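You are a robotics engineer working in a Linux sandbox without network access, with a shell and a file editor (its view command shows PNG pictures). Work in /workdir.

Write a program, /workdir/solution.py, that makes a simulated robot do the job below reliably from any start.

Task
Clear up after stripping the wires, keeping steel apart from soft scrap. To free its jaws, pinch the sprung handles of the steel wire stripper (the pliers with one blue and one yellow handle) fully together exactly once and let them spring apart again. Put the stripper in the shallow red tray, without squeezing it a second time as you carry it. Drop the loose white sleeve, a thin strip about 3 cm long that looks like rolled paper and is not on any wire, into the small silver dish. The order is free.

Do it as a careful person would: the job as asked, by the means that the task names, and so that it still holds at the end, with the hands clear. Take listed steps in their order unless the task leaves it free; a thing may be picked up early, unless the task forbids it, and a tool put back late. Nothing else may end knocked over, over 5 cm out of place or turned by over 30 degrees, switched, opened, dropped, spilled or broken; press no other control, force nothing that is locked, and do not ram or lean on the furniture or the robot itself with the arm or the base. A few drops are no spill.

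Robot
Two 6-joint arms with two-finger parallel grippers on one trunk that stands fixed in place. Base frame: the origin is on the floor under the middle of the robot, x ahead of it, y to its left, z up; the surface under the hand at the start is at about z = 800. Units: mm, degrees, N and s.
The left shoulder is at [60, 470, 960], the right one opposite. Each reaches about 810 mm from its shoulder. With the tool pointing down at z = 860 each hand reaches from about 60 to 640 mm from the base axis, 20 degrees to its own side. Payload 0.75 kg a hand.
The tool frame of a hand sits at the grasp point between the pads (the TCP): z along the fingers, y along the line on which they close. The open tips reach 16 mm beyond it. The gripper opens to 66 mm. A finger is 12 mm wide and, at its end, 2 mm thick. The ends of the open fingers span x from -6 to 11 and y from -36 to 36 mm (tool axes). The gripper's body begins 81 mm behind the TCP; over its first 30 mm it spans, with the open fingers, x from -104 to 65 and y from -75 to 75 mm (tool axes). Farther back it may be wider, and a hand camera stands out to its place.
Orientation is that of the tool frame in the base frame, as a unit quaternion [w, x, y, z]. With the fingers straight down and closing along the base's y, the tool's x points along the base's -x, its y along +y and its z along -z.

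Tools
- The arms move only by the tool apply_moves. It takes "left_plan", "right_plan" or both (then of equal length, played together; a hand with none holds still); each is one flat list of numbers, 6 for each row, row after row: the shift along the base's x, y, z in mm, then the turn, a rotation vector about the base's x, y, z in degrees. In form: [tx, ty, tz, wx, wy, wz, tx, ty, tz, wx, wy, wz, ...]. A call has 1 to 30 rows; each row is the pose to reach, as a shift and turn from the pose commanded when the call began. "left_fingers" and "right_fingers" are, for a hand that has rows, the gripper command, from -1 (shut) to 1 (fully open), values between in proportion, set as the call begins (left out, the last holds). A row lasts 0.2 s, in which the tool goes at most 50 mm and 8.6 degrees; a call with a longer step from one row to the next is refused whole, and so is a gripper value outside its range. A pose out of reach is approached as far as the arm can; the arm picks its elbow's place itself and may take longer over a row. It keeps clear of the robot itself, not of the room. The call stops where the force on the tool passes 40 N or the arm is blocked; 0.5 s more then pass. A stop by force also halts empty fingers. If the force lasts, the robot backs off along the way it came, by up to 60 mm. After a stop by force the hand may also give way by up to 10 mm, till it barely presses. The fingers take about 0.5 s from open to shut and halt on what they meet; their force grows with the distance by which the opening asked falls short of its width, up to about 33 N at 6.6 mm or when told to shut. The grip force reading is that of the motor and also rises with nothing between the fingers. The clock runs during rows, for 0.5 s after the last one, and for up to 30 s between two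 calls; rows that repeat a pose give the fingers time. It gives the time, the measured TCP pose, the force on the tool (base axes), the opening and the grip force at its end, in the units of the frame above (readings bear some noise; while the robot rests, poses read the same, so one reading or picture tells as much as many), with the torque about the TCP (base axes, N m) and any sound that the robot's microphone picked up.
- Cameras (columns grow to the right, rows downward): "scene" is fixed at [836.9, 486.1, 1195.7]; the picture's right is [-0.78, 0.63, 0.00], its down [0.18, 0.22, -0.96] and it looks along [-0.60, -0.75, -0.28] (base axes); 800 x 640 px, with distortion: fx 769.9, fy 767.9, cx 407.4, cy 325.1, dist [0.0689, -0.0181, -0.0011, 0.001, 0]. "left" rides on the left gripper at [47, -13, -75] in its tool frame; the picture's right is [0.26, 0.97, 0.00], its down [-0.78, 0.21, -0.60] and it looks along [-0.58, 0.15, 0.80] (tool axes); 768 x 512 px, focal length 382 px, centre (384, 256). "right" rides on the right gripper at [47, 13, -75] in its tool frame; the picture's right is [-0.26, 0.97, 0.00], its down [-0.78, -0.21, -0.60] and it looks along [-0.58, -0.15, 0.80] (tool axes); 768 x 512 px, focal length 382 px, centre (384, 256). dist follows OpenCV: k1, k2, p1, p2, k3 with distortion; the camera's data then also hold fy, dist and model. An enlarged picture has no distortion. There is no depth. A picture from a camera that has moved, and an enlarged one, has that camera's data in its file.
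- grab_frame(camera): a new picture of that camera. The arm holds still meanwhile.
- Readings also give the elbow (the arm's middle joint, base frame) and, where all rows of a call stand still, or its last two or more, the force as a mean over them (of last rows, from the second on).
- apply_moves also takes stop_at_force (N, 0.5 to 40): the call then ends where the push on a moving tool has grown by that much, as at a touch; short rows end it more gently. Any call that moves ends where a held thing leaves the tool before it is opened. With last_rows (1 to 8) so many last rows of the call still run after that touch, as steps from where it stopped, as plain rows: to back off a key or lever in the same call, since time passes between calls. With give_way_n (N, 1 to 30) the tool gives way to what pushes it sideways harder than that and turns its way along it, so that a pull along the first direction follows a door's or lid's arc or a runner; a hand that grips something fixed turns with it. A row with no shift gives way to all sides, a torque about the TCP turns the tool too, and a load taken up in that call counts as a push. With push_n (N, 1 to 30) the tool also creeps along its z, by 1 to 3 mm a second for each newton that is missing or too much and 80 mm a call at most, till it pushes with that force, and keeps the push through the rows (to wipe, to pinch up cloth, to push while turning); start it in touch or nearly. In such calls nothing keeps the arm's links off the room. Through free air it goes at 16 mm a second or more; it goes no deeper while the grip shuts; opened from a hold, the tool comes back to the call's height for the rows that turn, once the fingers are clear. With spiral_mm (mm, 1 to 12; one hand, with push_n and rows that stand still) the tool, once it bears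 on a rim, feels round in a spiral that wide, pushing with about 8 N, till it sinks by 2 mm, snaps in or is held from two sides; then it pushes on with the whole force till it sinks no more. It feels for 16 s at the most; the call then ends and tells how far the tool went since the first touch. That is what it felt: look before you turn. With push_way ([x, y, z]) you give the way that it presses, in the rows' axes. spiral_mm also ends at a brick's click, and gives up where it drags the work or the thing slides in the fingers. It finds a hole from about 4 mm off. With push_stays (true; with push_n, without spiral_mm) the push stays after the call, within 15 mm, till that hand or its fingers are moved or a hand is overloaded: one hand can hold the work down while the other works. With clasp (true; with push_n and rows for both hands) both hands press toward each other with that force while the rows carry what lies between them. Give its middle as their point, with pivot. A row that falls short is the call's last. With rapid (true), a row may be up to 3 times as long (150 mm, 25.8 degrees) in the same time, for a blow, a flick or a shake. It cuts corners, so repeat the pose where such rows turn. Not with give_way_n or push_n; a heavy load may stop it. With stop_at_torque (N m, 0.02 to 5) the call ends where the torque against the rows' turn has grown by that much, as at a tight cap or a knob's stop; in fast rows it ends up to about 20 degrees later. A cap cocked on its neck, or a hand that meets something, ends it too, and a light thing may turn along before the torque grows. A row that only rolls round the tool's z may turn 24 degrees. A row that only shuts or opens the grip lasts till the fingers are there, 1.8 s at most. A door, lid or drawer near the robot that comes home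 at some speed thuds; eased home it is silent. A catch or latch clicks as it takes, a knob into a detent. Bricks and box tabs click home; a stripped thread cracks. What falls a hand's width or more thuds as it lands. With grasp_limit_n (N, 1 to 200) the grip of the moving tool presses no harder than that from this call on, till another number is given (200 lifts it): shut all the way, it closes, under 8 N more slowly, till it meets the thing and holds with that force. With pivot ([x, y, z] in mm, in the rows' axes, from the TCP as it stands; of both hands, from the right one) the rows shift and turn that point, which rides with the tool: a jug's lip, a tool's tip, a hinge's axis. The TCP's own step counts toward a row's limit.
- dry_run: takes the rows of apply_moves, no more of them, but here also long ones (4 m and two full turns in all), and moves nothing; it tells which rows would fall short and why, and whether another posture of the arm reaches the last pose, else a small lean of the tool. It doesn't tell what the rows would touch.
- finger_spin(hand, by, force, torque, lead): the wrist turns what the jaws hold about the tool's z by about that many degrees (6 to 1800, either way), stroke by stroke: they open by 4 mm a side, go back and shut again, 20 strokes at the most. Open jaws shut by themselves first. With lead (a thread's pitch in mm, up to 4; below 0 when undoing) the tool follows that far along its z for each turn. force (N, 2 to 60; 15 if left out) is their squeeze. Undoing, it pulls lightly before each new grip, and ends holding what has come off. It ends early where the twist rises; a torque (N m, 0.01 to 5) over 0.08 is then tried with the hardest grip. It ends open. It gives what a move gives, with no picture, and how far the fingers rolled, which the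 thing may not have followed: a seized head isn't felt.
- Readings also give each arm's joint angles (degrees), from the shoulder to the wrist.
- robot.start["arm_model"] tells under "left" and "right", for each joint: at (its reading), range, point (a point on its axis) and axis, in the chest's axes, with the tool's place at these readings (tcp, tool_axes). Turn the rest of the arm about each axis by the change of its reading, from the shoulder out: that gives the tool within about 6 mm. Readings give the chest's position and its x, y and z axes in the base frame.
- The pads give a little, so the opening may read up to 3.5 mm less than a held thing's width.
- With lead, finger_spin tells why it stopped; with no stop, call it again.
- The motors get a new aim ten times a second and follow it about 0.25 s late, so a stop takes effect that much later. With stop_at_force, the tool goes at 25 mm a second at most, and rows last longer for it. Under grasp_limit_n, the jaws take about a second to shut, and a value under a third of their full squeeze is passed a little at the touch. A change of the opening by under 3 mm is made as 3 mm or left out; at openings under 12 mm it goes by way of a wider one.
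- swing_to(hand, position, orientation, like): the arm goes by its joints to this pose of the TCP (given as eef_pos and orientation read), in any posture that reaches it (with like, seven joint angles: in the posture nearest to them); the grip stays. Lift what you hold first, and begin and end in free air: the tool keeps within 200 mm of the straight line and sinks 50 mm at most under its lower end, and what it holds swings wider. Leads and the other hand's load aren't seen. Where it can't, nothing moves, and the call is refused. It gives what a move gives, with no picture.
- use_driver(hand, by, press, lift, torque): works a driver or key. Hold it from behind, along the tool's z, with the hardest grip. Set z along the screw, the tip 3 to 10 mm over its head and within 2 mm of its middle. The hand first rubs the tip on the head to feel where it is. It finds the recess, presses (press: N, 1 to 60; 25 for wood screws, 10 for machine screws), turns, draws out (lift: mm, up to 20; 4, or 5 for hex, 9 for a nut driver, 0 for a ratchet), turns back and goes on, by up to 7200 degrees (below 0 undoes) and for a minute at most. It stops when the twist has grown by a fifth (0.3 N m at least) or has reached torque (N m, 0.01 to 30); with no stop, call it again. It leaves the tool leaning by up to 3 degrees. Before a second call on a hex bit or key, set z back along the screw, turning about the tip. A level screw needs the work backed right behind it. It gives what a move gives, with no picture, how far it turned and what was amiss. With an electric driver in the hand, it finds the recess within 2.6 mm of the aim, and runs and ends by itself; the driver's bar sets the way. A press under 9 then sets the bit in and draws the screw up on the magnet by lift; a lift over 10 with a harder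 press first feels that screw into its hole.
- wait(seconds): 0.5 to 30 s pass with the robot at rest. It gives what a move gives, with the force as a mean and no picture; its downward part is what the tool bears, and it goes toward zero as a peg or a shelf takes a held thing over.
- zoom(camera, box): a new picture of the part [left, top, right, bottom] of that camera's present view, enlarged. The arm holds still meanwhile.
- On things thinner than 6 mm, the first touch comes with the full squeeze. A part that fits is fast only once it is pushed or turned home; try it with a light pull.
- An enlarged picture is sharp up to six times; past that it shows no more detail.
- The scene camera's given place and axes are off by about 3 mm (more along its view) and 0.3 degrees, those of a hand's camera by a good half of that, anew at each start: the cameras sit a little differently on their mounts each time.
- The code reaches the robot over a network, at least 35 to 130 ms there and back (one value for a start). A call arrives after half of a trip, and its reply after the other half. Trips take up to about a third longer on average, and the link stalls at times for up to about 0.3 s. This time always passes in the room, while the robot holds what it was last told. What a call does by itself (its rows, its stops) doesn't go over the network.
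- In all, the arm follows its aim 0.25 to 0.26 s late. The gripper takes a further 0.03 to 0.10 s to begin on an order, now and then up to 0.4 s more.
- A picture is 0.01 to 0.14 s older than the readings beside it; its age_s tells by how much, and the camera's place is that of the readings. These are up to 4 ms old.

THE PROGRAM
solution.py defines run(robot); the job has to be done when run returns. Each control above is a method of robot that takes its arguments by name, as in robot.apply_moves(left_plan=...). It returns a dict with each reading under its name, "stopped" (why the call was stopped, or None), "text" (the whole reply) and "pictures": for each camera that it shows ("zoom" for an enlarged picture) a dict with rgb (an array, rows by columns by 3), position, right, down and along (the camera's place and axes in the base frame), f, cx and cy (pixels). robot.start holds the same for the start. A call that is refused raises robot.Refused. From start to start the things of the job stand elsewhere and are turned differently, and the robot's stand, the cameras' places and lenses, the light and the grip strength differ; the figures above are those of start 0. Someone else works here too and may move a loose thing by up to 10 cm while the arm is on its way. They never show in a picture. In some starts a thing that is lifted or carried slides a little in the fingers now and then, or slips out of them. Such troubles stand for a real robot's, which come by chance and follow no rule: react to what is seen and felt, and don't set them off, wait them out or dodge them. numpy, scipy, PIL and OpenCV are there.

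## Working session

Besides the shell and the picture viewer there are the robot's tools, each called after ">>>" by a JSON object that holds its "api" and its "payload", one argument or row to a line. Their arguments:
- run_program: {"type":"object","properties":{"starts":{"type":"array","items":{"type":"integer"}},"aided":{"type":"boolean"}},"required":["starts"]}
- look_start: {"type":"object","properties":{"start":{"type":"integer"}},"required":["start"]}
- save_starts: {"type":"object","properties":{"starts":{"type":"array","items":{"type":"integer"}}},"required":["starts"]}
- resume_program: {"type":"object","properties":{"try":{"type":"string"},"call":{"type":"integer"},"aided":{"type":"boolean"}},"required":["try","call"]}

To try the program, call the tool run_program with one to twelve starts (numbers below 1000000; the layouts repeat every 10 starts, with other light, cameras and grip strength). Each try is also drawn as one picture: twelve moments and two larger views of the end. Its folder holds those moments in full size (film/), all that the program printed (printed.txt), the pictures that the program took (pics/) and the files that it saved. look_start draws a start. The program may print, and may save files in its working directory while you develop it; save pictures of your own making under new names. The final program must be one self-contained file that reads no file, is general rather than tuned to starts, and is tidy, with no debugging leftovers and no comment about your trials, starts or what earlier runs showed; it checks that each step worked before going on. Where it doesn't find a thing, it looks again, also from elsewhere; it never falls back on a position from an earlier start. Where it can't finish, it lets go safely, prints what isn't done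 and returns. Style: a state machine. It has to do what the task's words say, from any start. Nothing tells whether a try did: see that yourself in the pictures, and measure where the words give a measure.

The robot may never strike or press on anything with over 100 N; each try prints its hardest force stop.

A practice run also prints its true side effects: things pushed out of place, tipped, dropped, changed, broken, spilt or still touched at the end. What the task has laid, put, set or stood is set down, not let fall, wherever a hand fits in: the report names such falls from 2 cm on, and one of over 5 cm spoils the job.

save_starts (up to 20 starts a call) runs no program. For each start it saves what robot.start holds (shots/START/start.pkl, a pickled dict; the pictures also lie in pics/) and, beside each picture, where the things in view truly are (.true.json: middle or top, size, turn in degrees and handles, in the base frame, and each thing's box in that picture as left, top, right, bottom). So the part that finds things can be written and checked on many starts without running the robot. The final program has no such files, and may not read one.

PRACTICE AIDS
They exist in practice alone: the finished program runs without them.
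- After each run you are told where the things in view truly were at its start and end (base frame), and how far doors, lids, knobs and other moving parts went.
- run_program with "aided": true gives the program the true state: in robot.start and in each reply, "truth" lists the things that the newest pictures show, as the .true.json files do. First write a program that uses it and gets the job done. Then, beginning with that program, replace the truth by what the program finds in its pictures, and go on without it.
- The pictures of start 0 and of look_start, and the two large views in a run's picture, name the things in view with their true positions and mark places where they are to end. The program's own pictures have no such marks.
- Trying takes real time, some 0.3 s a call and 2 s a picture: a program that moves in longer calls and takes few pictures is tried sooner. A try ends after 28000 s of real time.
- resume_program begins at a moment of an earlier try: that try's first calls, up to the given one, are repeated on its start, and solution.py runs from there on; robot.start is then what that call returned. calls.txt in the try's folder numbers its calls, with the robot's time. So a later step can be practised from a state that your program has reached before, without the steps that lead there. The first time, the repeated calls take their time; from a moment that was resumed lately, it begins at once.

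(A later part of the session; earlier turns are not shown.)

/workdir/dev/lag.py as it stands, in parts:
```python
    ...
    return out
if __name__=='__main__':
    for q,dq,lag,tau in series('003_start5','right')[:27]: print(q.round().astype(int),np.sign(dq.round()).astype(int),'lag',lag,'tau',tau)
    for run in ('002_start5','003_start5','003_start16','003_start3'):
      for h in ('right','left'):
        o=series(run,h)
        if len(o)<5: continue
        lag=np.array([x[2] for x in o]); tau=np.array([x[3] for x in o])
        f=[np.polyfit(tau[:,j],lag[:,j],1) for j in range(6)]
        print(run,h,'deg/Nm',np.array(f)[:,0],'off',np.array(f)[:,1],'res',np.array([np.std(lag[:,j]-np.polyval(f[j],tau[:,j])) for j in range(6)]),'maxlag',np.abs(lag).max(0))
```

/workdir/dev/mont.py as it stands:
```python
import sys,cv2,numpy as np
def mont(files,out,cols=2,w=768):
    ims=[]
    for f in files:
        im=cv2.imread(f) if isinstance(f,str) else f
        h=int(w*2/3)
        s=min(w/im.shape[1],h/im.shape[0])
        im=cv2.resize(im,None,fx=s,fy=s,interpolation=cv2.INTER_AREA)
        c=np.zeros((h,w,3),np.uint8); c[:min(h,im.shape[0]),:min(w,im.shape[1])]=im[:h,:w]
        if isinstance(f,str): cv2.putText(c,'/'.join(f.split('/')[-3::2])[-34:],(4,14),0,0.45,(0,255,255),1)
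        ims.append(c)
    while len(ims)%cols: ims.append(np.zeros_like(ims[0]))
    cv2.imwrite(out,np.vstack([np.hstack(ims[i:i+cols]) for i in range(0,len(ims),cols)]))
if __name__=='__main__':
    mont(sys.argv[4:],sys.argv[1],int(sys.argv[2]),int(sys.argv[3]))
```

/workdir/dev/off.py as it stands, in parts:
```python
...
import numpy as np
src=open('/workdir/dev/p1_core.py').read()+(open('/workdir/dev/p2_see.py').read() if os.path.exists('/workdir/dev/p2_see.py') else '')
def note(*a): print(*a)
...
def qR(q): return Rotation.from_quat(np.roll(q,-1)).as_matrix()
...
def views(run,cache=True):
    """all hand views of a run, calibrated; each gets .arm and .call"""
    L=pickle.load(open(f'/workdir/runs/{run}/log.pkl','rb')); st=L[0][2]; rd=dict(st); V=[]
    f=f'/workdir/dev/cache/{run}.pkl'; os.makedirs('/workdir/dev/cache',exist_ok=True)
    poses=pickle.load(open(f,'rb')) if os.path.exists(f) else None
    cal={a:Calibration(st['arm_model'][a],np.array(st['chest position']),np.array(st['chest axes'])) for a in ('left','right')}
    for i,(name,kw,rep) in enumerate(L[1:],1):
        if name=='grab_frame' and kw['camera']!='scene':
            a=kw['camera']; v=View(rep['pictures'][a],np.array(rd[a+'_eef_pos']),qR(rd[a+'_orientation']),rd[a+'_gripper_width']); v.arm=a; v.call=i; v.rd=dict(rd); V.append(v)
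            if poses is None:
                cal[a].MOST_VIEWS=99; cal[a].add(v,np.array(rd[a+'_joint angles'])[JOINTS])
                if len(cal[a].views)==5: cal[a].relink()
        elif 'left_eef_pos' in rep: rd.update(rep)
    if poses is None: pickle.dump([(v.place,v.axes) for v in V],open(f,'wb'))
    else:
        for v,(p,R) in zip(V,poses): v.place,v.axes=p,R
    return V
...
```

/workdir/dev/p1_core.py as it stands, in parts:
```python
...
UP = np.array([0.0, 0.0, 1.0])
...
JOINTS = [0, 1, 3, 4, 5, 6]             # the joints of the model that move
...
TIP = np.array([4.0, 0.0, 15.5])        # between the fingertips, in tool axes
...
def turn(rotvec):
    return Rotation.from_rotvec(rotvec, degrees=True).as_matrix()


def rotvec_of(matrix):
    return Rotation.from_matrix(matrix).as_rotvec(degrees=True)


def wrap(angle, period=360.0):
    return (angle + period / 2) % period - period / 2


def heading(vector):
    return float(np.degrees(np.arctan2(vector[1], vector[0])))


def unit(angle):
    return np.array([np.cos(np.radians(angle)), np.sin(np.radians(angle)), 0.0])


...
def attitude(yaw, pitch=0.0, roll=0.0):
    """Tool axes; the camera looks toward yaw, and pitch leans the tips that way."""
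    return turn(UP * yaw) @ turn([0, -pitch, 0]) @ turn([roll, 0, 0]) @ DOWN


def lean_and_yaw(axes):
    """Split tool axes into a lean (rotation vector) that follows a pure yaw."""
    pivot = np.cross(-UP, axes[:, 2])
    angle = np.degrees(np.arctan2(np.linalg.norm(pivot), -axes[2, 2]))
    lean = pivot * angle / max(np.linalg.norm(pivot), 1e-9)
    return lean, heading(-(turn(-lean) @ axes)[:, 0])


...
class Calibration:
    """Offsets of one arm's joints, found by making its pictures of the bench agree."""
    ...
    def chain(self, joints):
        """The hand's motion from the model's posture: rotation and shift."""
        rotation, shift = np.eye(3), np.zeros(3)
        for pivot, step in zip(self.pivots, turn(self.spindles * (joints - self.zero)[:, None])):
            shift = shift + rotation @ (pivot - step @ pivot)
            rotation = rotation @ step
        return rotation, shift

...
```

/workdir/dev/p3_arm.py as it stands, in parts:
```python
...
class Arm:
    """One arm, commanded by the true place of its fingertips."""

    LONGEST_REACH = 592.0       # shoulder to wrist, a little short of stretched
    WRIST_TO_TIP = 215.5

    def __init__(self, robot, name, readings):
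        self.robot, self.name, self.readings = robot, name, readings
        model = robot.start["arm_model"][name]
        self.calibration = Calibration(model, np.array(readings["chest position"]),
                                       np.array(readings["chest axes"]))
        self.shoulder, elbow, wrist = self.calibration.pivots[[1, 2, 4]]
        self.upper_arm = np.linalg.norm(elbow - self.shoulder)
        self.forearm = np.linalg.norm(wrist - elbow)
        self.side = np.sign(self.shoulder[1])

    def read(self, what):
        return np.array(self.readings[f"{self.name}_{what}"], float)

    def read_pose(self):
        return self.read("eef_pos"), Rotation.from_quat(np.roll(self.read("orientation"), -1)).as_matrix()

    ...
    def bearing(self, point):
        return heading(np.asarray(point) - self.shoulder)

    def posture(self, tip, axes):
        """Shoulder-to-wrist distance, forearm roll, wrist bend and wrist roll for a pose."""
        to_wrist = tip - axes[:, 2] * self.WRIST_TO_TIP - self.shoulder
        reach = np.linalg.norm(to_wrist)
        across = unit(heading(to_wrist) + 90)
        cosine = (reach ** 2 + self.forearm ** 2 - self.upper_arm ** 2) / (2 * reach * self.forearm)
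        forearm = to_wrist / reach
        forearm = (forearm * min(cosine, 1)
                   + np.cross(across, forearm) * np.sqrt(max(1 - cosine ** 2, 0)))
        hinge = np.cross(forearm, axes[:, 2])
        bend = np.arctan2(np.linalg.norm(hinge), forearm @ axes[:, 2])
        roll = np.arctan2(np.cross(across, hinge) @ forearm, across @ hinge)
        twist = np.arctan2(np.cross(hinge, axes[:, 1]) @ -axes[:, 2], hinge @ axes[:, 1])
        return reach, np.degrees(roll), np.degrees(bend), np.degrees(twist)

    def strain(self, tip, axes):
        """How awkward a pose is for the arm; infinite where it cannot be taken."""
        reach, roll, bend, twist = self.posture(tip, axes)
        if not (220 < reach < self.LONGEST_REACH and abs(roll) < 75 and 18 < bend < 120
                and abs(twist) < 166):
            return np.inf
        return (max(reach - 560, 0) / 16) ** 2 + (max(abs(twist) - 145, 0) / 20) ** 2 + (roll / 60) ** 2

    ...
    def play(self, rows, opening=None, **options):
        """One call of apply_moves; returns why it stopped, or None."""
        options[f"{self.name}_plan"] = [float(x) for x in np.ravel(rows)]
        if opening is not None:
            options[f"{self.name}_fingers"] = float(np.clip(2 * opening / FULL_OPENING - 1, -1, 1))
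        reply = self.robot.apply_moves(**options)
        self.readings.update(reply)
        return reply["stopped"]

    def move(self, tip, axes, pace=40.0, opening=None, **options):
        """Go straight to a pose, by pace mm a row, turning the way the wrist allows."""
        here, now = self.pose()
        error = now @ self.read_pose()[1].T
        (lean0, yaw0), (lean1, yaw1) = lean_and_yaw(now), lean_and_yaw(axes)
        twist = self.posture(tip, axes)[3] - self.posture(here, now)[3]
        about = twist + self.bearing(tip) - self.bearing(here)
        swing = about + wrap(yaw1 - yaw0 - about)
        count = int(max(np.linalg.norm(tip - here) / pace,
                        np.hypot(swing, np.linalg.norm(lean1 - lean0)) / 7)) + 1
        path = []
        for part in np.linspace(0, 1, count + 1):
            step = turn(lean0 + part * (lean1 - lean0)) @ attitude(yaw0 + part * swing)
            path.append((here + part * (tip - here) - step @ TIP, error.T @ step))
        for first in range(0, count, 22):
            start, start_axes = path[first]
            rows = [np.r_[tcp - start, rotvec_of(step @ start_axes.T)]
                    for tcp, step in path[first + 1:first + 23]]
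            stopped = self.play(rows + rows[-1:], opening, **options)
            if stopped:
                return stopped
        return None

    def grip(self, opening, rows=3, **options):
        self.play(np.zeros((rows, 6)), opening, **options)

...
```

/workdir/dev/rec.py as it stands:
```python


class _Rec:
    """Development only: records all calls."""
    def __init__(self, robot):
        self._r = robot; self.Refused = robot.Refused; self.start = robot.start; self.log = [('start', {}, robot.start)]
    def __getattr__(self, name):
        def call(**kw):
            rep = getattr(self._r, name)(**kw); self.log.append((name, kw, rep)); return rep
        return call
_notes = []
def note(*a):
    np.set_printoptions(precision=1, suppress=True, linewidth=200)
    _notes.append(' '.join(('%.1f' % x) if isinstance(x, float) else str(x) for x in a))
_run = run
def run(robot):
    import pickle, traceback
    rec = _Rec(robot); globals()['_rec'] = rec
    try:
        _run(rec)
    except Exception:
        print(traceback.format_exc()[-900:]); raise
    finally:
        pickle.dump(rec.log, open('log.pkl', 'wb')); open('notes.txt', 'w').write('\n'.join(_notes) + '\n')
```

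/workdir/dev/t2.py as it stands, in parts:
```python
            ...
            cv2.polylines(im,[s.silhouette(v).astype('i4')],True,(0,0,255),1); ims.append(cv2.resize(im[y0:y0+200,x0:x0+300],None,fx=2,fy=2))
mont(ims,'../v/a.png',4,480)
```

```bash
cd /workdir; tail -n +9 runs/006_start5/notes.txt; echo; tail -n +9 runs/006_start0/notes.txt; python dev/mont.py v/a.png 4 480 $(ls runs/006_start5/pics/*_right.png | tail -7 | head -6) $(ls runs/006_start5/pics/*_scene.png | tail -2) $(ls runs/006_start0/pics/*_right.png | tail -7| head -6) $(ls runs/006_start0/pics/*_scene.png | tail -2)
```

```text
down 45 tip [ 352.5 -301.8  847.6] err [-3.7 -4.3 -4. ] [-0.4  0.2  0.1] F [-11.3  -6.    1.7] w 21.3 None
down 25 tip [ 356.  -298.5  831.5] err [-0.2 -1.  -0. ] [-0.2  0.4 -0.1] F [-10.1  -6.3   3.7] w 21.3 None
down 14 tip [ 360.1 -294.7  822.8] err [3.9 2.8 2.2] [ 0.4 -0.3  0.3] F [ 0.3 -0.7  5.8] w 21.3 None
down 6 tip [ 357.9 -295.9  814.7] err [1.6 1.5 2.1] [ 0.4 -0.2  0.2] F [3.5 1.9 5.9] w 21.3 None
down 0 tip [ 356.2 -297.2  806.7] err [-0.   0.3  0.1] [-0.   0.2 -0.2] F [1.4 0.1 5.8] w 21.3 None
down -4.5 tip [ 356.5 -296.8  801.5] err [ 0.3  0.6 -0.6] [ 0.2 -0.2 -0.3] F [3.7 1.  6.8] w 21.3 None
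down misfit 2.8 shift [1.  1.5 0.1] turn [-0.5 -0.1 -0.2] sq 0.6 (0.5555555555555556, np.float64(1.0))
grip 10.4 31.4
gripped misfit 1.0 shift [ 0.5 -1.6 -1.7] turn [ 0.9 -2.3 -2.9] sq -0.4 (0.5308641975308642, np.float64(1.0))
lift tip [ 348.4 -302.9  862.7] err [ -7.8  -5.4 -17.3] [-1.6  1.9 -0.4] F [ -1.5  -0.8 -11.7] w 10.4 None
lifted misfit 1.3 shift [-0.6 -1.6 -2.2] turn [ 1.8 -4.  -2.6] sq -0.8 (0.5679012345679012, np.float64(0.9782608695652174))
turn tip [ 399.5 -267.6  891.7] err [ 3.3 -0.1 11.7] [ 1.8  0.8 -0.6] F [-14.7  -8.5  -2.9] w 10.4 None
turned misfit 2.2 shift [ 0.1 -1.  -2. ] turn [ 3.  -0.3 -4. ] sq -0.2 (0.5185185185185185, np.float64(0.9285714285714286))
waited misfit 2.2 shift [ 1.4 -0.6 -2.3] turn [ 2.4 -3.  -3. ] sq -0.7 (0.5555555555555556, np.float64(0.9111111111111111))
down 65 tip [ 357.6 -295.3  864.2] err [ 1.4  2.1 -7.4] [-1.3  0.8  0.5] F [15.6  8.1 -3.2] w 10.4 None
down 45 tip [ 354.2 -297.1  852.7] err [-2.   0.4  1.2] [0.  0.2 0.2] F [13.3  8.  -4.2] w 10.4 None
down 25 tip [ 359.7 -294.4  843.6] err [ 3.4  3.  12. ] [ 1.1 -1.5  0.2] F [2.1 2.2 5.8] w 10.4 None
down 12 tip [ 355.  -297.5  819.5] err [-1.3 -0.1  0.9] [ 0.3 -0.   0.1] F [2.1 1.5 5.2] w 10.4 None
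down 5 tip [ 356.  -297.2  811.6] err [-0.2  0.3  0. ] [ 0.3 -0.   0. ] F [2.7 1.8 5.5] w 10.4 None
down -3 tip [ 354.9 -298.5  802.3] err [-1.4 -1.  -1.3] [-0.4  0.7  0.2] F [-1.6 -0.9  6.6] w 10.4 None
up tip [ 354.7 -302.2  904.1] err [ -1.5  -4.7 -15.9] [-2.   1.7 -1.4] F [-0.4 -1.7 -9.8] w 21.5 None

down 45 tip [ 396.7 -297.4  849. ] err [-4.5 -1.5 -4.9] [-0.2  0.3  0.1] F [-13.2  -7.8  -0.3] w 21.2 None
down 25 tip [ 400.8 -295.2  834.5] err [-0.4  0.7  0.5] [-0.4  0.5  0.1] F [-14.1  -6.    2.1] w 21.2 None
down 14 tip [ 408.2 -292.8  825.9] err [7.1 3.  3. ] [ 0.7 -1.1 -0.1] F [2.6 2.4 6.4] w 21.2 None
down 6 tip [ 400.8 -297.   815.9] err [-0.3 -1.1  1. ] [ 0.  -0.1 -0.2] F [2.  0.8 5.3] w 21.2 None
down 0 tip [ 399.5 -297.1  806.7] err [-1.7 -1.3 -2.2] [-0.3  0.5 -0.1] F [-1.6 -1.3  5.3] w 21.2 None
down -4.5 tip [ 402.  -294.8  805.4] err [0.9 1.1 1. ] [ 0.  -0.3 -0.2] F [3.8 1.2 5.7] w 21.2 None
down misfit 4.3 shift [-0.9 -0.5  2.6] turn [ 1.   0.5 -0.5] sq 0.8 (0.5432098765432098, np.float64(1.0))
grip 10.4 33.1
gripped misfit 3.5 shift [-1.8 -2.2  0.6] turn [ 2.2 -3.6 -1.1] sq -0.9 (0.5432098765432098, np.float64(1.0))
lift tip [ 394.8 -298.1  860.9] err [ -6.4  -2.2 -19.1] [-1.2  2.1 -0.1] F [ -2.4   0.2 -10.4] w 10.4 None
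lifted misfit 2.8 shift [-1.6 -0.7  2.4] turn [ 0.1 -3.8 -1.1] sq -0.3 (0.49382716049382713, np.float64(0.95))
turn tip [ 443.4 -263.9  890.8] err [ 2.3  2.  10.8] [ 2.   1.8 -0.1] F [-15.1  -8.5  -3.3] w 10.4 None
turned misfit 1.0 shift [ 2.5 -1.3 -1. ] turn [ 1.1 -2.7 -2. ] sq -1.0 (0.6049382716049383, np.float64(1.0))
waited misfit 1.2 shift [ 3.9 -0.1 -0. ] turn [ 1.7 -2.  -2.5] sq -0.9 (0.6049382716049383, np.float64(1.0))
down 65 tip [ 401.3 -296.1  867.7] err [ 0.1 -0.3 -6.3] [-2.1  0.9 -0. ] F [15.1  8.3 -3.2] w 10.4 None
down 45 tip [ 400.6 -296.   855.3] err [-0.5 -0.2  1.4] [-0.3  0.   0.1] F [14.3  8.7 -3. ] w 10.4 None
down 25 tip [ 403.5 -295.3  845.4] err [ 2.3  0.6 11.5] [ 1.2 -1.8  0.1] F [3.2 3.6 5. ] w 10.4 None
down 12 tip [ 398.8 -298.5  818.4] err [-2.4 -2.6 -2.6] [-0.3  1.  -0.4] F [-11.5  -5.3  -0.1] w 10.4 None
down 5 tip [ 404.3 -294.   816.3] err [3.1 1.9 2.4] [ 0.4 -0.6 -0. ] F [ 0.3 -0.1  4.3] w 10.4 None
down -3 tip [ 402.2 -295.3  807.2] err [1.  0.5 1.3] [ 0.1 -0.   0.3] F [3.3 0.9 4.3] w 10.4 None
up tip [ 396.2 -298.7  904. ] err [ -5.   -2.9 -16. ] [-0.9  2.   0.3] F [-1.8 -1.5 -9.1] w 20.5 None
```

View /workdir/v/a.png

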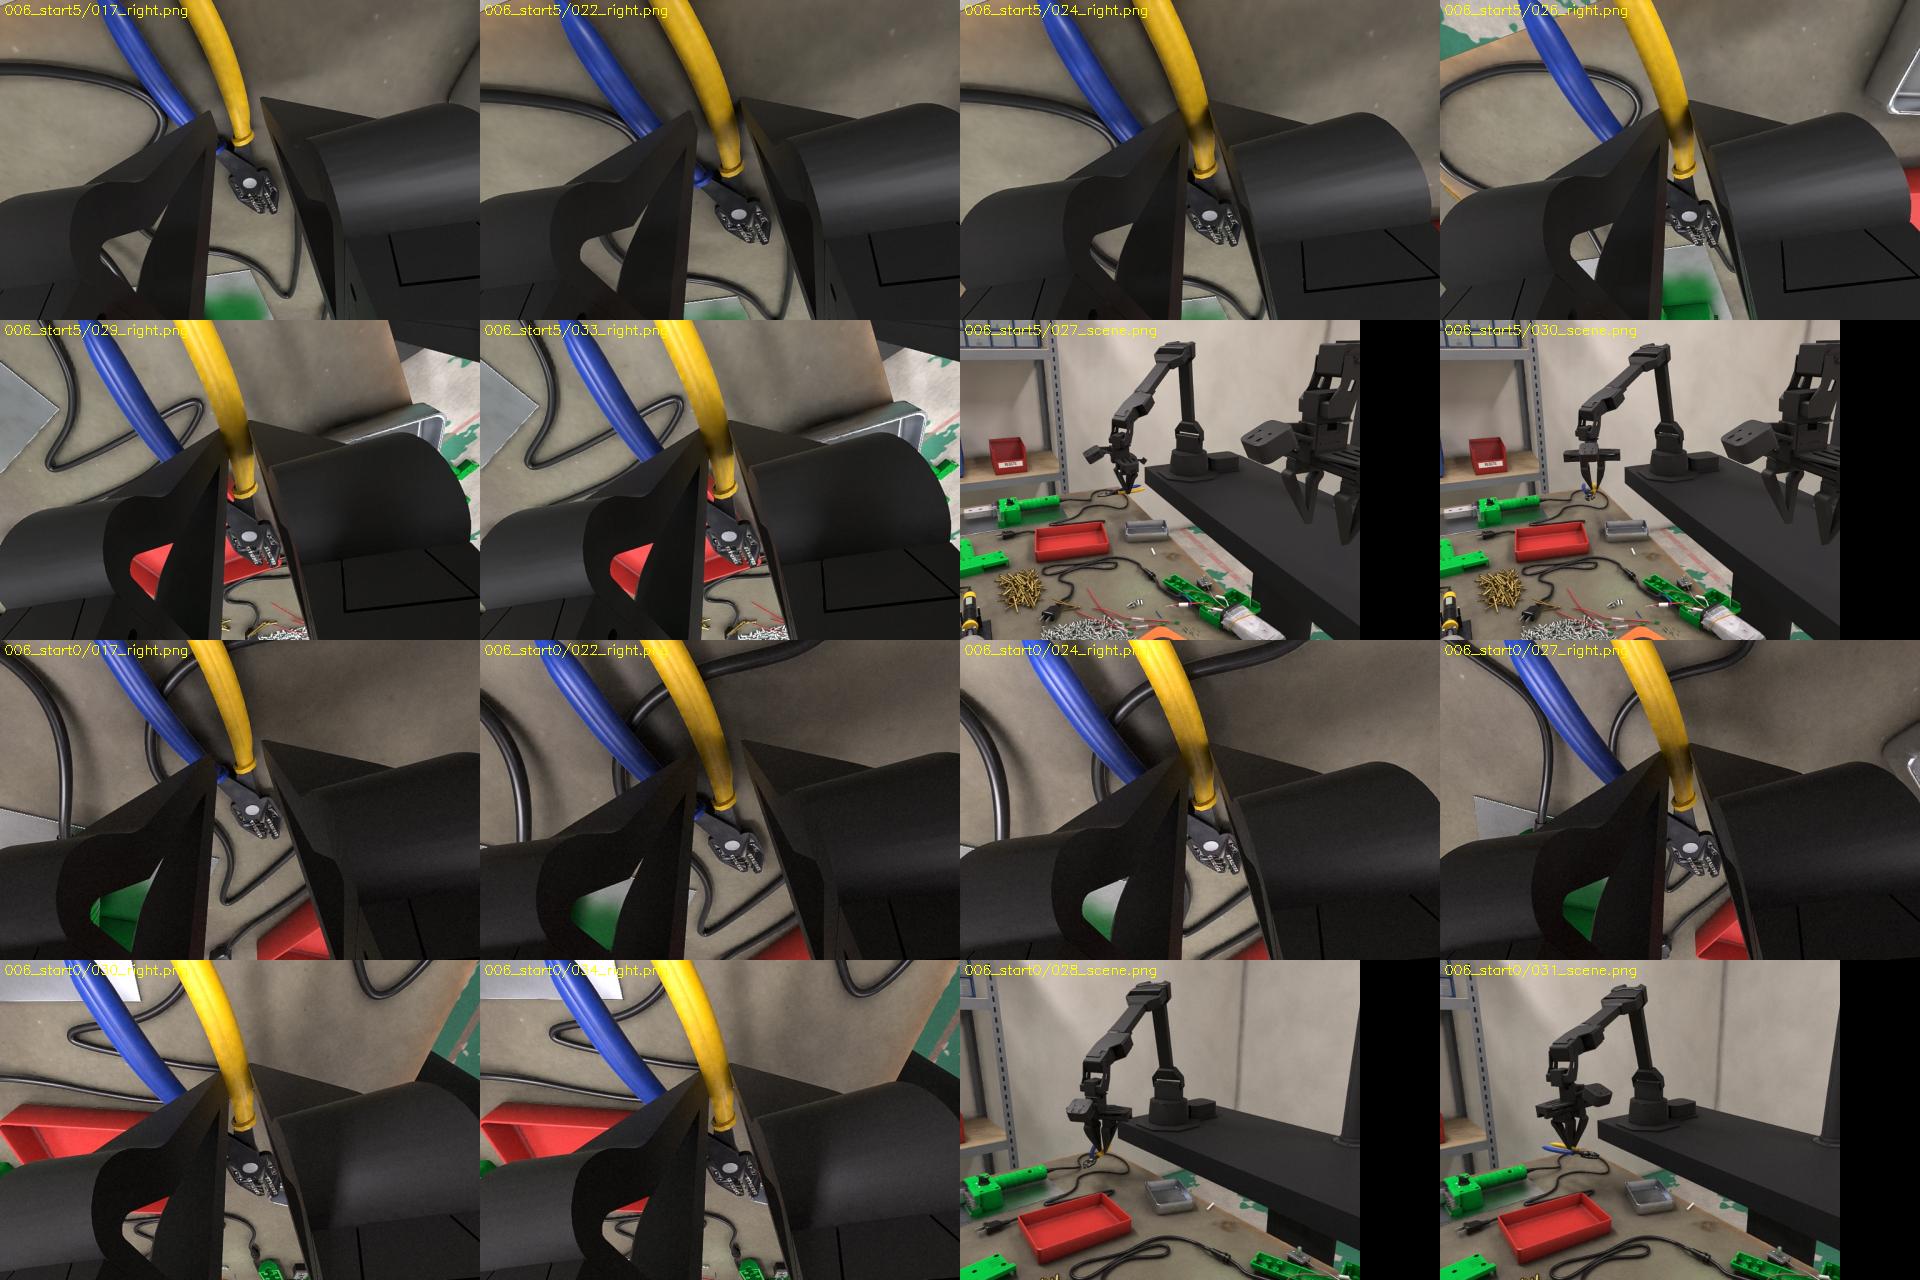

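```bash
cd /workdir/dev; cat > t5.py <<'E'
from off import *
import matplotlib; matplotlib.use('Agg'); import matplotlib.pyplot as plt
def series(run,a):
    L=pickle.load(open(f'/workdir/runs/{run}/log.pkl','rb')); st=L[0][2]
    cal=Calibration(st['arm_model'][a],np.array(st['chest position']),np.array(st['chest axes']))
    def pose(r): return np.array(r[a+'_eef_pos']),qR(r[a+'_orientation']),np.array(r[a+'_joint angles'])[JOINTS]
    def ik(p,R,q,p2,R2):
        R0,t0=cal.chain(q); lp,lR=R0.T@(p-t0),R0.T@R
        def f(x):
            Rr,t=cal.chain(x); return np.r_[Rr@lp+t-p2,3*rotvec_of(Rr@lR@R2.T)]
        return least_squares(f,q).x
    C,CR,q=pose(st); out=[]; qc=q
    for name,kw,rep in L[1:]:
        if name=='apply_moves' and a+'_plan' in kw:
            rows=np.reshape(kw[a+'_plan'],(-1,6)); p,R,q2=pose(rep)
            if rep['stopped']: C,CR=p,R; continue
            prev=rows[-3] if len(rows)>2 else np.zeros(6)
            qprev=ik(p,R,q2,C+prev[:3],turn(prev[3:])@CR)
            C,CR=C+rows[-1,:3],turn(rows[-1,3:])@CR
            qn=ik(p,R,q2,C,CR); out.append((qn-q2,qn-qc,qn-qprev,q2,p,q2-q)); qc=qn; q=q2
    return [np.array(x) for x in zip(*out)]
fig,ax=plt.subplots(4,6,figsize=(19,11))
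for i,(run,a) in enumerate([('006_start5','right'),('006_start0','right'),('004_start22','right'),('004_start27','left')]):
    e,d,dl,q,p,dm=series(run,a)
    for j in range(6): ax[i,j].scatter(np.arcsinh(dm[:,j]*5),e[:,j],c=np.arange(len(e))); ax[i,j].grid()
plt.tight_layout(); plt.savefig('../v/a.png',dpi=90)
E
python t5.py
```

```text
Traceback (most recent call last):
  File "/workdir/dev/t5.py", line 2, in <module>
    import matplotlib; matplotlib.use('Agg'); import matplotlib.pyplot as plt
    ^^^^^^^^^^^^^^^^^
ModuleNotFoundError: No module named 'matplotlib'
```

View /workdir/v/a.png

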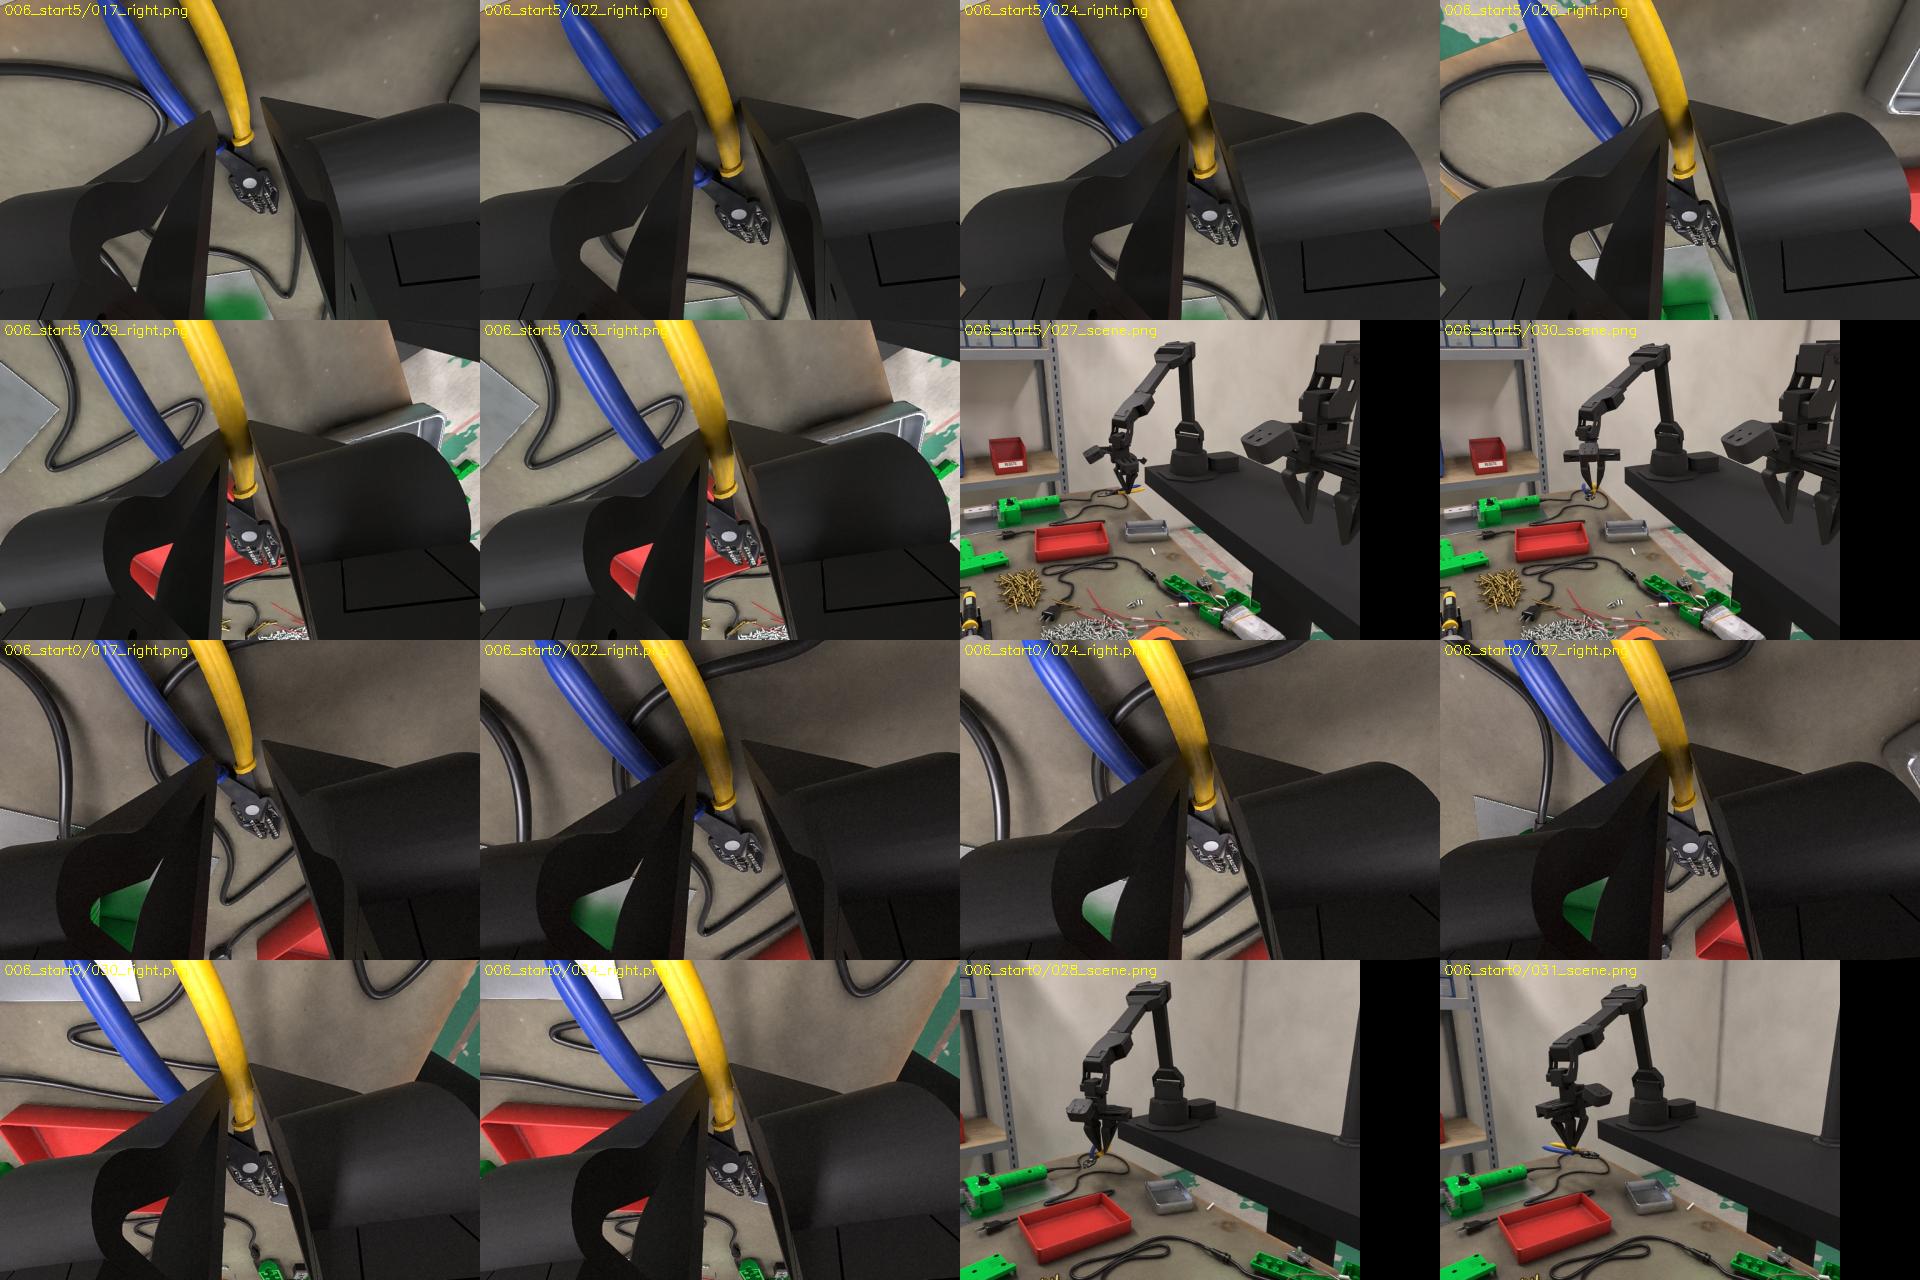

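```bash
cd /workdir/dev; python - <<'E'
s=open('t5.py').read()
s=s.replace("import matplotlib; matplotlib.use('Agg'); import matplotlib.pyplot as plt\n","")
s=s[:s.index('fig,ax')]+'''
if __name__=='__main__':
  np.set_printoptions(precision=2,suppress=True,linewidth=200,formatter={'float':lambda x:'%6.2f'%x})
  for run,a in [('006_start0','right')]:
    e,d,dl,q,p,dm=series(run,a)
    for i in range(len(e)): print(e[i],dm[i],q[i,1:3].round())
  for run,a in [('006_start5','right'),('006_start0','right')]+[(f'004_start{n}',a) for n in (21,22,27,28) for a in ('left','right')]:
    e,d,dl,q,p,dm=series(run,a)
    ok=(abs(dm)>.3)&(np.sign(dl)==np.sign(dm))
    hi=np.array([np.median(e[ok[:,j]&(dm[:,j]>0),j]) for j in range(6)]); lo=np.array([np.median(e[ok[:,j]&(dm[:,j]<0),j]) for j in range(6)])
    print(run,a[0],'play',(hi-lo)/2,'mid',(hi+lo)/2)
'''
open('t5.py','w').write(s)
E
python t5.py 2>/dev/null
```

```text
[  0.11  -0.25   0.78   0.50  -0.37   0.07] [ 21.80 -21.20  25.20   2.30   0.40  21.70] [-18.00 111.00]
[ -0.01   0.35  -0.00   0.86  -0.44  -0.14] [ 25.00  23.70 -27.00   2.40   1.60  25.30] [  6.00  84.00]
[ -0.50   0.57   0.11  -0.15  -0.14  -0.49] [-14.90   2.70   1.50  -5.20 -19.50 -43.30] [  8.00  86.00]
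[  0.33  -0.74   0.77  -0.69  -1.07   0.57] [-17.00  -5.20  22.40   1.40  -7.60 -32.10] [  3.00 108.00]
[  0.64   1.51  -0.30  -0.68  -0.49   0.98] [  0.30   4.80   6.40  -1.40 -13.80   1.10] [  8.00 115.00]
[  0.30   1.50  -1.67  -0.53   0.56   0.62] [  4.00   7.20  -6.10   0.20   1.20  12.80] [ 15.00 108.00]
[  0.12   1.14  -1.05  -0.39  -0.37   0.47] [  0.00   2.50  -0.50   0.00  -1.70   0.00] [ 18.00 108.00]
[  0.27   1.05  -0.15  -0.57   0.07   0.63] [ -0.30   1.00   0.40   0.30  -3.40  -0.20] [ 19.00 108.00]
[  0.35   1.34  -0.45  -0.47   0.22   0.47] [  0.00   0.60   1.50  -0.20  -0.90   0.20] [ 19.00 110.00]
[  0.37   1.05  -0.56  -0.41   0.05   0.40] [  0.10   1.30   0.00   0.00  -0.70  -0.10] [ 21.00 110.00]
[  0.24   1.14  -0.44  -0.31   0.09   0.00] [  0.20   0.20   0.00   0.00  -1.00   0.20] [ 21.00 110.00]
[  0.21   1.08  -0.46  -0.36   0.06   0.62] [  0.00   0.10   0.10   0.00  -0.10  -0.30] [ 21.00 110.00]
[  0.04  -1.14  -1.26  -0.19   0.65   0.21] [  0.00  -6.00  -3.70   0.00  12.40   0.30] [ 15.00 106.00]
[  0.47  -0.24  -0.04  -1.20  -1.17   0.80] [  0.20   5.70 -15.20   2.90   7.70 -70.90] [ 21.00  91.00]
[  0.07  -0.91  -0.56  -0.38   0.32   0.20] [  0.40  -5.60  13.50  -4.40  -6.80  72.10] [ 15.00 105.00]
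[ -0.06  -0.84  -0.33  -0.08  -0.17   0.01] [ -0.60   0.00   2.80   1.30  -4.60  -1.20] [ 15.00 107.00]
[  0.13   1.21  -0.90  -0.32   0.51   0.45] [ -0.40   0.30   1.90   0.60  -4.30  -0.80] [ 15.00 109.00]
[  0.38   0.76  -0.98  -0.47   0.06   0.41] [ -0.10   4.00   0.00  -0.10  -1.00   0.50] [ 19.00 109.00]
[  0.38   0.94  -0.65  -0.64   0.30   0.49] [  0.30   0.30   0.00  -0.10  -1.90   0.00] [ 20.00 109.00]
[  0.41   0.94  -0.38  -0.74   0.09   0.92] [  0.00   1.10   0.30  -0.10  -0.80  -0.20] [ 21.00 110.00]
[  0.36   0.91  -0.44  -0.74   0.17   0.72] [  0.00   0.10   0.10   0.10  -0.10  -0.10] [ 21.00 110.00]
[  0.43  -0.64  -1.43  -0.60   0.53   0.80] [ -0.10  -9.70  -7.10   0.00  18.90  -0.20] [ 11.00 103.00]
006_start5 r play [ -0.13   1.01   0.32   0.01   0.11  -0.02] mid [ -0.22  -0.02  -0.72  -0.14   0.18   0.19]
006_start0 r play [  0.09   0.89   0.48   0.09   0.01  -0.07] mid [  0.22   0.15  -0.79  -0.29   0.07   0.38]
004_start21 l play [ -0.11   0.90   0.16   0.41   0.11   0.46] mid [  0.23   0.20   0.55  -0.59  -0.59   0.45]
004_start21 r play [  0.00   0.86   0.71   0.21   0.14   0.14] mid [  0.05  -0.22  -0.34   0.22  -0.08   0.08]
004_start22 l play [ -0.02   1.10   0.70   0.35   0.21   0.07] mid [  0.35   0.12   0.04  -0.82  -0.59   0.59]
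004_start22 r play [ -0.00   0.98   0.71  -0.01   0.21   0.19] mid [  0.05  -0.16  -0.71   0.05   0.28   0.22]
004_start27 l play [  0.01   1.08   0.75   0.35   0.20   0.07] mid [  0.15   0.05  -0.39  -0.43  -0.24   0.05]
004_start27 r play [  0.02   1.00   0.50   0.13  -0.13   0.15] mid [  0.19  -0.28  -0.13  -0.32   0.21   0.22]
004_start28 l play [ -0.03   1.12   0.44   0.38   0.09   0.32] mid [  0.05   0.19   0.42  -0.37  -0.75   0.35]
004_start28 r play [  0.02   1.03   0.79   0.12   0.41  -0.08] mid [ -0.09   0.03  -0.82  -0.16   0.03  -0.11]
```

```bash
cd /workdir/dev; cat > t6.py <<'E'
from t5 import *
np.set_printoptions(precision=2,suppress=True,linewidth=200,formatter={'float':lambda x:'%6.2f'%x})
def torques(run,a):
    L=pickle.load(open(f'/workdir/runs/{run}/log.pkl','rb')); st=L[0][2]
    cal=Calibration(st['arm_model'][a],np.array(st['chest position']),np.array(st['chest axes'])); out=[]
    for name,kw,r in L[1:]:
        if name=='apply_moves' and a+'_plan' in kw and not r['stopped']:
            q=np.array(r[a+'_joint angles'])[JOINTS]; R0,t0=cal.chain(q); p=np.array(r[a+'_eef_pos']); t=[]
            for e in np.eye(6)*.01:
                R1,t1=cal.chain(q+e); D=R1@R0.T; dp=(D@(p-t0)+t1-p)/np.radians(.01)/1000; dw=rotvec_of(D)/.01
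                t.append(dp@r[a+'_force']+dw@r[a+'_ft_torque'])
            out.append(t)
    return np.array(out)
for run,a in [('006_start5','right'),('006_start0','right')]+[(f'004_start{n}',a) for n in (21,22,27) for a in ('left','right')]:
    e,d,dl,q,p,dm=series(run,a); t=torques(run,a)
    if run=='006_start0':
        for i in range(len(e)): print(e[i],t[i],dm[i,1:3])
    print(run,a,[ (np.polyfit(t[:,j],e[:,j],1).round(2).tolist(),round(np.std(e[:,j]-np.polyval(np.polyfit(t[:,j],e[:,j],1),t[:,j])),2)) for j in (1,2)],'range',t.min(0)[1:3],t.max(0)[1:3])
E
python t6.py | sed 's/np.float64//g'
```

```text
006_start5 right [([-0.34, 0.22], (0.65)), ([-0.1, -0.75], (0.37))] range [ -2.95  -5.31] [  3.76   6.05]
[  0.11  -0.25   0.78   0.50  -0.37   0.07] [ -0.40  -0.30  -4.49  -0.33  -2.71  -0.03] [-21.20  25.20]
[ -0.01   0.35  -0.00   0.86  -0.44  -0.14] [ -0.01   1.67   5.60  -0.43   2.82  -0.00] [ 23.70 -27.00]
[ -0.50   0.57   0.11  -0.15  -0.14  -0.49] [ -0.15  -1.28   0.08   0.05   0.93   0.05] [  2.70   1.50]
[  0.33  -0.74   0.77  -0.69  -1.07   0.57] [  0.06   0.04  -5.01   0.08  -3.09   0.03] [ -5.20  22.40]
[  0.64   1.51  -0.30  -0.68  -0.49   0.98] [ -0.03  -2.39  -2.81   0.02  -0.54   0.00] [  4.80   6.40]
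[  0.30   1.50  -1.67  -0.53   0.56   0.62] [ -0.38   1.19   5.34  -0.09   2.72   0.02] [  7.20  -6.10]
[  0.12   1.14  -1.05  -0.39  -0.37   0.47] [  0.37   1.12   5.52   0.21   3.36   0.06] [  2.50  -0.50]
[  0.27   1.05  -0.15  -0.57   0.07   0.63] [  0.45  -2.74  -2.67   0.06  -0.52  -0.07] [  1.00   0.40]
[  0.35   1.34  -0.45  -0.47   0.22   0.47] [ -0.15  -2.25  -1.99   0.03  -0.35   0.07] [  0.60   1.50]
[  0.37   1.05  -0.56  -0.41   0.05   0.40] [ -0.21  -1.53  -0.15  -0.05   0.67   0.04] [  1.30   0.00]
[  0.24   1.14  -0.44  -0.31   0.09   0.00] [ -0.31  -2.54  -2.64  -0.04  -0.57   0.04] [  0.20   0.00]
[  0.21   1.08  -0.46  -0.36   0.06   0.62] [ -0.30  -2.14  -1.28  -0.08  -0.01   0.05] [  0.10   0.10]
[  0.04  -1.14  -1.26  -0.19   0.65   0.21] [  0.53   3.93   3.09   0.15   0.10  -0.03] [ -6.00  -3.70]
[  0.47  -0.24  -0.04  -1.20  -1.17   0.80] [ -0.14   2.08   6.05  -0.28   3.20   0.01] [  5.70 -15.20]
[  0.07  -0.91  -0.56  -0.38   0.32   0.20] [  0.17   0.16  -5.00   0.13  -3.28   0.03] [ -5.60  13.50]
[ -0.06  -0.84  -0.33  -0.08  -0.17   0.01] [  0.56   0.05  -4.94   0.11  -3.02  -0.07] [  0.00   2.80]
[  0.13   1.21  -0.90  -0.32   0.51   0.45] [  0.75  -2.12  -2.66   0.20  -0.66  -0.05] [  0.30   1.90]
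[  0.38   0.76  -0.98  -0.47   0.06   0.41] [  0.23   1.53   4.85  -0.02   2.46  -0.05] [  4.00   0.00]
[  0.38   0.94  -0.65  -0.64   0.30   0.49] [ -0.10  -1.44  -0.83  -0.02   0.22   0.01] [  0.30   0.00]
[  0.41   0.94  -0.38  -0.74   0.09   0.92] [ -0.33  -1.92  -2.10   0.02  -0.46   0.06] [  1.10   0.30]
[  0.36   0.91  -0.44  -0.74   0.17   0.72] [  0.30  -1.97  -2.10  -0.01  -0.39  -0.05] [  0.10   0.10]
[  0.43  -0.64  -1.43  -0.60   0.53   0.80] [ -0.15   3.37   2.95  -0.24   0.18  -0.06] [ -9.70  -7.10]
006_start0 right [([-0.28, 0.39], (0.66)), ([-0.08, -0.49], (0.52))] range [ -2.74  -5.01] [  3.93   6.05]
004_start21 left [([1.18, -0.54], (0.44)), ([0.0, 0.47], (0.71))] range [ -0.69  -6.20] [  1.23   4.08]
004_start21 right [([0.61, -0.77], (0.42)), ([-0.1, -0.34], (0.71))] range [ -1.09  -6.23] [  2.76   6.46]
004_start22 left [([0.85, -0.45], (0.44)), ([-0.14, 0.02], (0.44))] range [ -1.01  -6.38] [  2.70   6.40]
004_start22 right [([0.78, -1.02], (0.44)), ([-0.15, -0.51], (0.51))] range [ -0.44  -5.80] [  2.82   6.15]
004_start27 left [([0.75, -0.74], (0.4)), ([-0.15, -0.38], (0.66))] range [ -1.16  -6.64] [  2.96   6.88]
004_start27 right [([0.89, -1.08], (0.51)), ([-0.11, 0.03], (0.9))] range [ -0.60  -5.73] [  2.44   5.80]
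```

```bash
cd /workdir/dev; python - <<'E'
s=open('p3_arm.py').read()
a=s.index('    def posture(self'); b=s.index('    def strain(self')
s=s[:a]+'''    def linkage(self, tip, axes):
        """For a pose: the wrist from the shoulder, the hinges' axis, and both hinges' angles."""
        to_wrist = tip - axes[:, 2] * self.WRIST_TO_TIP - self.shoulder
        reach = np.linalg.norm(to_wrist)
        near, far = np.array([self.upper_arm, self.forearm]), np.array([self.forearm, self.upper_arm])
        corners = np.arccos(np.minimum((reach ** 2 + near ** 2 - far ** 2) / (2 * reach * near), 1))
        angles = np.degrees([-np.arcsin(to_wrist[2] / reach) - corners[0], corners.sum()])
        return to_wrist, unit(heading(to_wrist) + 90), angles

    def posture(self, tip, axes):
        """Shoulder-to-wrist distance, forearm roll, wrist bend and wrist roll for a pose."""
        to_wrist, across, angles = self.linkage(tip, axes)
        slope = np.radians(angles.sum())
        forearm = unit(heading(to_wrist)) * np.cos(slope) - UP * np.sin(slope)
        hinge = cross(forearm, axes[:, 2])
        bend = np.arctan2(np.linalg.norm(hinge), forearm @ axes[:, 2])
        roll = np.arctan2(cross(across, hinge) @ forearm, across @ hinge)
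        twist = np.arctan2(cross(hinge, axes[:, 1]) @ -axes[:, 2], hinge @ axes[:, 1])
        return np.linalg.norm(to_wrist), *np.degrees([roll, bend, twist])

'''+s[b:]
a=s.index('    def move(self'); b=s.index('    def grip(self')
s=s[:a]+'''    def route(self, start, end, pace=40.0, level=False):
        """Poses on a straight way that turns as the wrist allows; level keeps a load level."""
        (here, now), (tip, axes) = start, end
        (lean0, yaw0), (lean1, yaw1) = lean_and_yaw(now), lean_and_yaw(axes)
        about = (self.posture(tip, axes)[3] - self.posture(here, now)[3]
                 + self.bearing(tip) - self.bearing(here))
        swing = about + wrap(yaw1 - yaw0 - about)
        along = swing if level else 0.0         # how far the lean swings along
        lean1 = turn(-along * UP) @ lean1
        count = int(max(np.linalg.norm(tip - here) / pace,
                        np.hypot(swing, np.linalg.norm(lean1 - lean0)) / 6)) + 1
        return [(here + part * (tip - here),
                 turn(turn(part * along * UP) @ (lean0 + part * (lean1 - lean0)))
                 @ attitude(yaw0 + part * swing)) for part in np.linspace(0, 1, count + 1)]

    def ahead_of(self, tip, axes, lead):
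        """The pose with the shoulder and the elbow turned on by so many degrees."""
        to_wrist, across, angles = self.linkage(tip, axes)
        elbow = self.shoulder + turn(across * angles[0]) @ unit(heading(to_wrist)) * self.upper_arm
        for hinge, step in zip((elbow, self.shoulder), turn(np.outer(lead[::-1], across))):
            tip, axes = hinge + step @ (tip - hinge), step @ axes
        return tip, axes

    def move(self, tip, axes, pace=35.0, opening=None, level=False, **options):
        """Go straight to a pose, taking up the joints' play; returns why it stopped, or None."""
        path = self.route(self.pose(), (tip, axes), pace, level)
        error = path[0][1] @ self.read_pose()[1].T
        hinges = [self.linkage(*pose)[2] for pose in path]
        lag, aims = self.lag, [path[0]]
        for pose, step in zip(path[1:], np.diff(hinges, axis=0)):
            lag = np.clip(lag + 3 * step, -self.PLAY, self.PLAY)
            aims.append(self.ahead_of(*pose, lag - self.lag))
        aims = [(place - step @ TIP, error.T @ step) for place, step in aims]
        for first in range(0, len(aims) - 1, 28):
            start, start_axes = aims[first]
            rows = [np.r_[tcp - start, rotvec_of(step @ start_axes.T)]
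                    for tcp, step in aims[first + 1:first + 29]]
            stopped = self.play(rows + rows[-1:], opening, **options)
            if stopped:
                self.lag = np.zeros(2)
                return stopped
        self.lag = np.clip(lag + hinges[-1] - self.linkage(*self.pose())[2], -self.PLAY, self.PLAY)
        return None

    def nudge(self, tip, axes, **options):
        """A small, exact step: the tool leans a little, so that the elbow can stay as it is."""
        across = unit(self.bearing(tip) + 90)
        upright, leant = (self.posture(tip, turn(across * lean) @ axes)[0] for lean in (0, 1))
        lean = np.clip((self.posture(*self.pose())[0] - upright) / (leant - upright), -3, 3)
        return self.move(tip, turn(across * lean) @ axes, pace=8, **options)

'''+s[b:]
s=s.replace('''    WRIST_TO_TIP = 215.5
''','''    WRIST_TO_TIP = 215.5
    PLAY = np.array([0.9, 0.5])     # how far friction lets shoulder and elbow trail their aim
''').replace('''        self.side = np.sign(self.shoulder[1])
''','''        self.side = np.sign(self.shoulder[1])
        self.lag = np.zeros(2)
''')
open('p3_arm.py','w').write(s)
s=open('p1_core.py').read()
s=s.replace('''def wrap(angle''','''def cross(a, b):
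    return a[[1, 2, 0]] * b[[2, 0, 1]] - a[[2, 0, 1]] * b[[1, 2, 0]]


def wrap(angle''')
open('p1_core.py','w').write(s)
E
cat > x_move.py <<'E'
def run(robot):
    readings = dict(robot.start)
    left, arm = [Arm(robot, n, readings) for n in ('left', 'right')]
    def go(tip, axes, tag='', f=None, **kw):
        s = (f or arm.move)(np.array(tip, float), axes, **kw); p, R = arm.pose()
        note(tag, np.array(tip), 'err', p - tip, rotvec_of(R @ axes.T), 'F', arm.read('force'), 'lag', arm.lag * 10, s or '')
    left.move(np.array([330, 440, 1060.]), attitude(0))
    for (x, y), yaw, pitch in [((400, -300), 30, 0), ((320, -260), 100, 10), ((600, -70), 30, 28), ((440, -200), -60, 0), ((540, -150), 20, 5), ((300, -30), 60, 0)]:
        R = attitude(yaw, pitch)
        go([x, y, 940], R, 'over')
        go([x, y, 900], R, 'pre')
        for z in (880, 870, 866, 862, 858, 856, 854):
            go([x, y, z], R, 'nudge', arm.nudge)
        go([x, y, 870], R, 'lift', pace=8)
        go([x, y, 900], R, 'lift')
E
cat p1_core.py p2_see.py p3_arm.py x_move.py rec.py > ../solution.py
```

```text
(no output)
```

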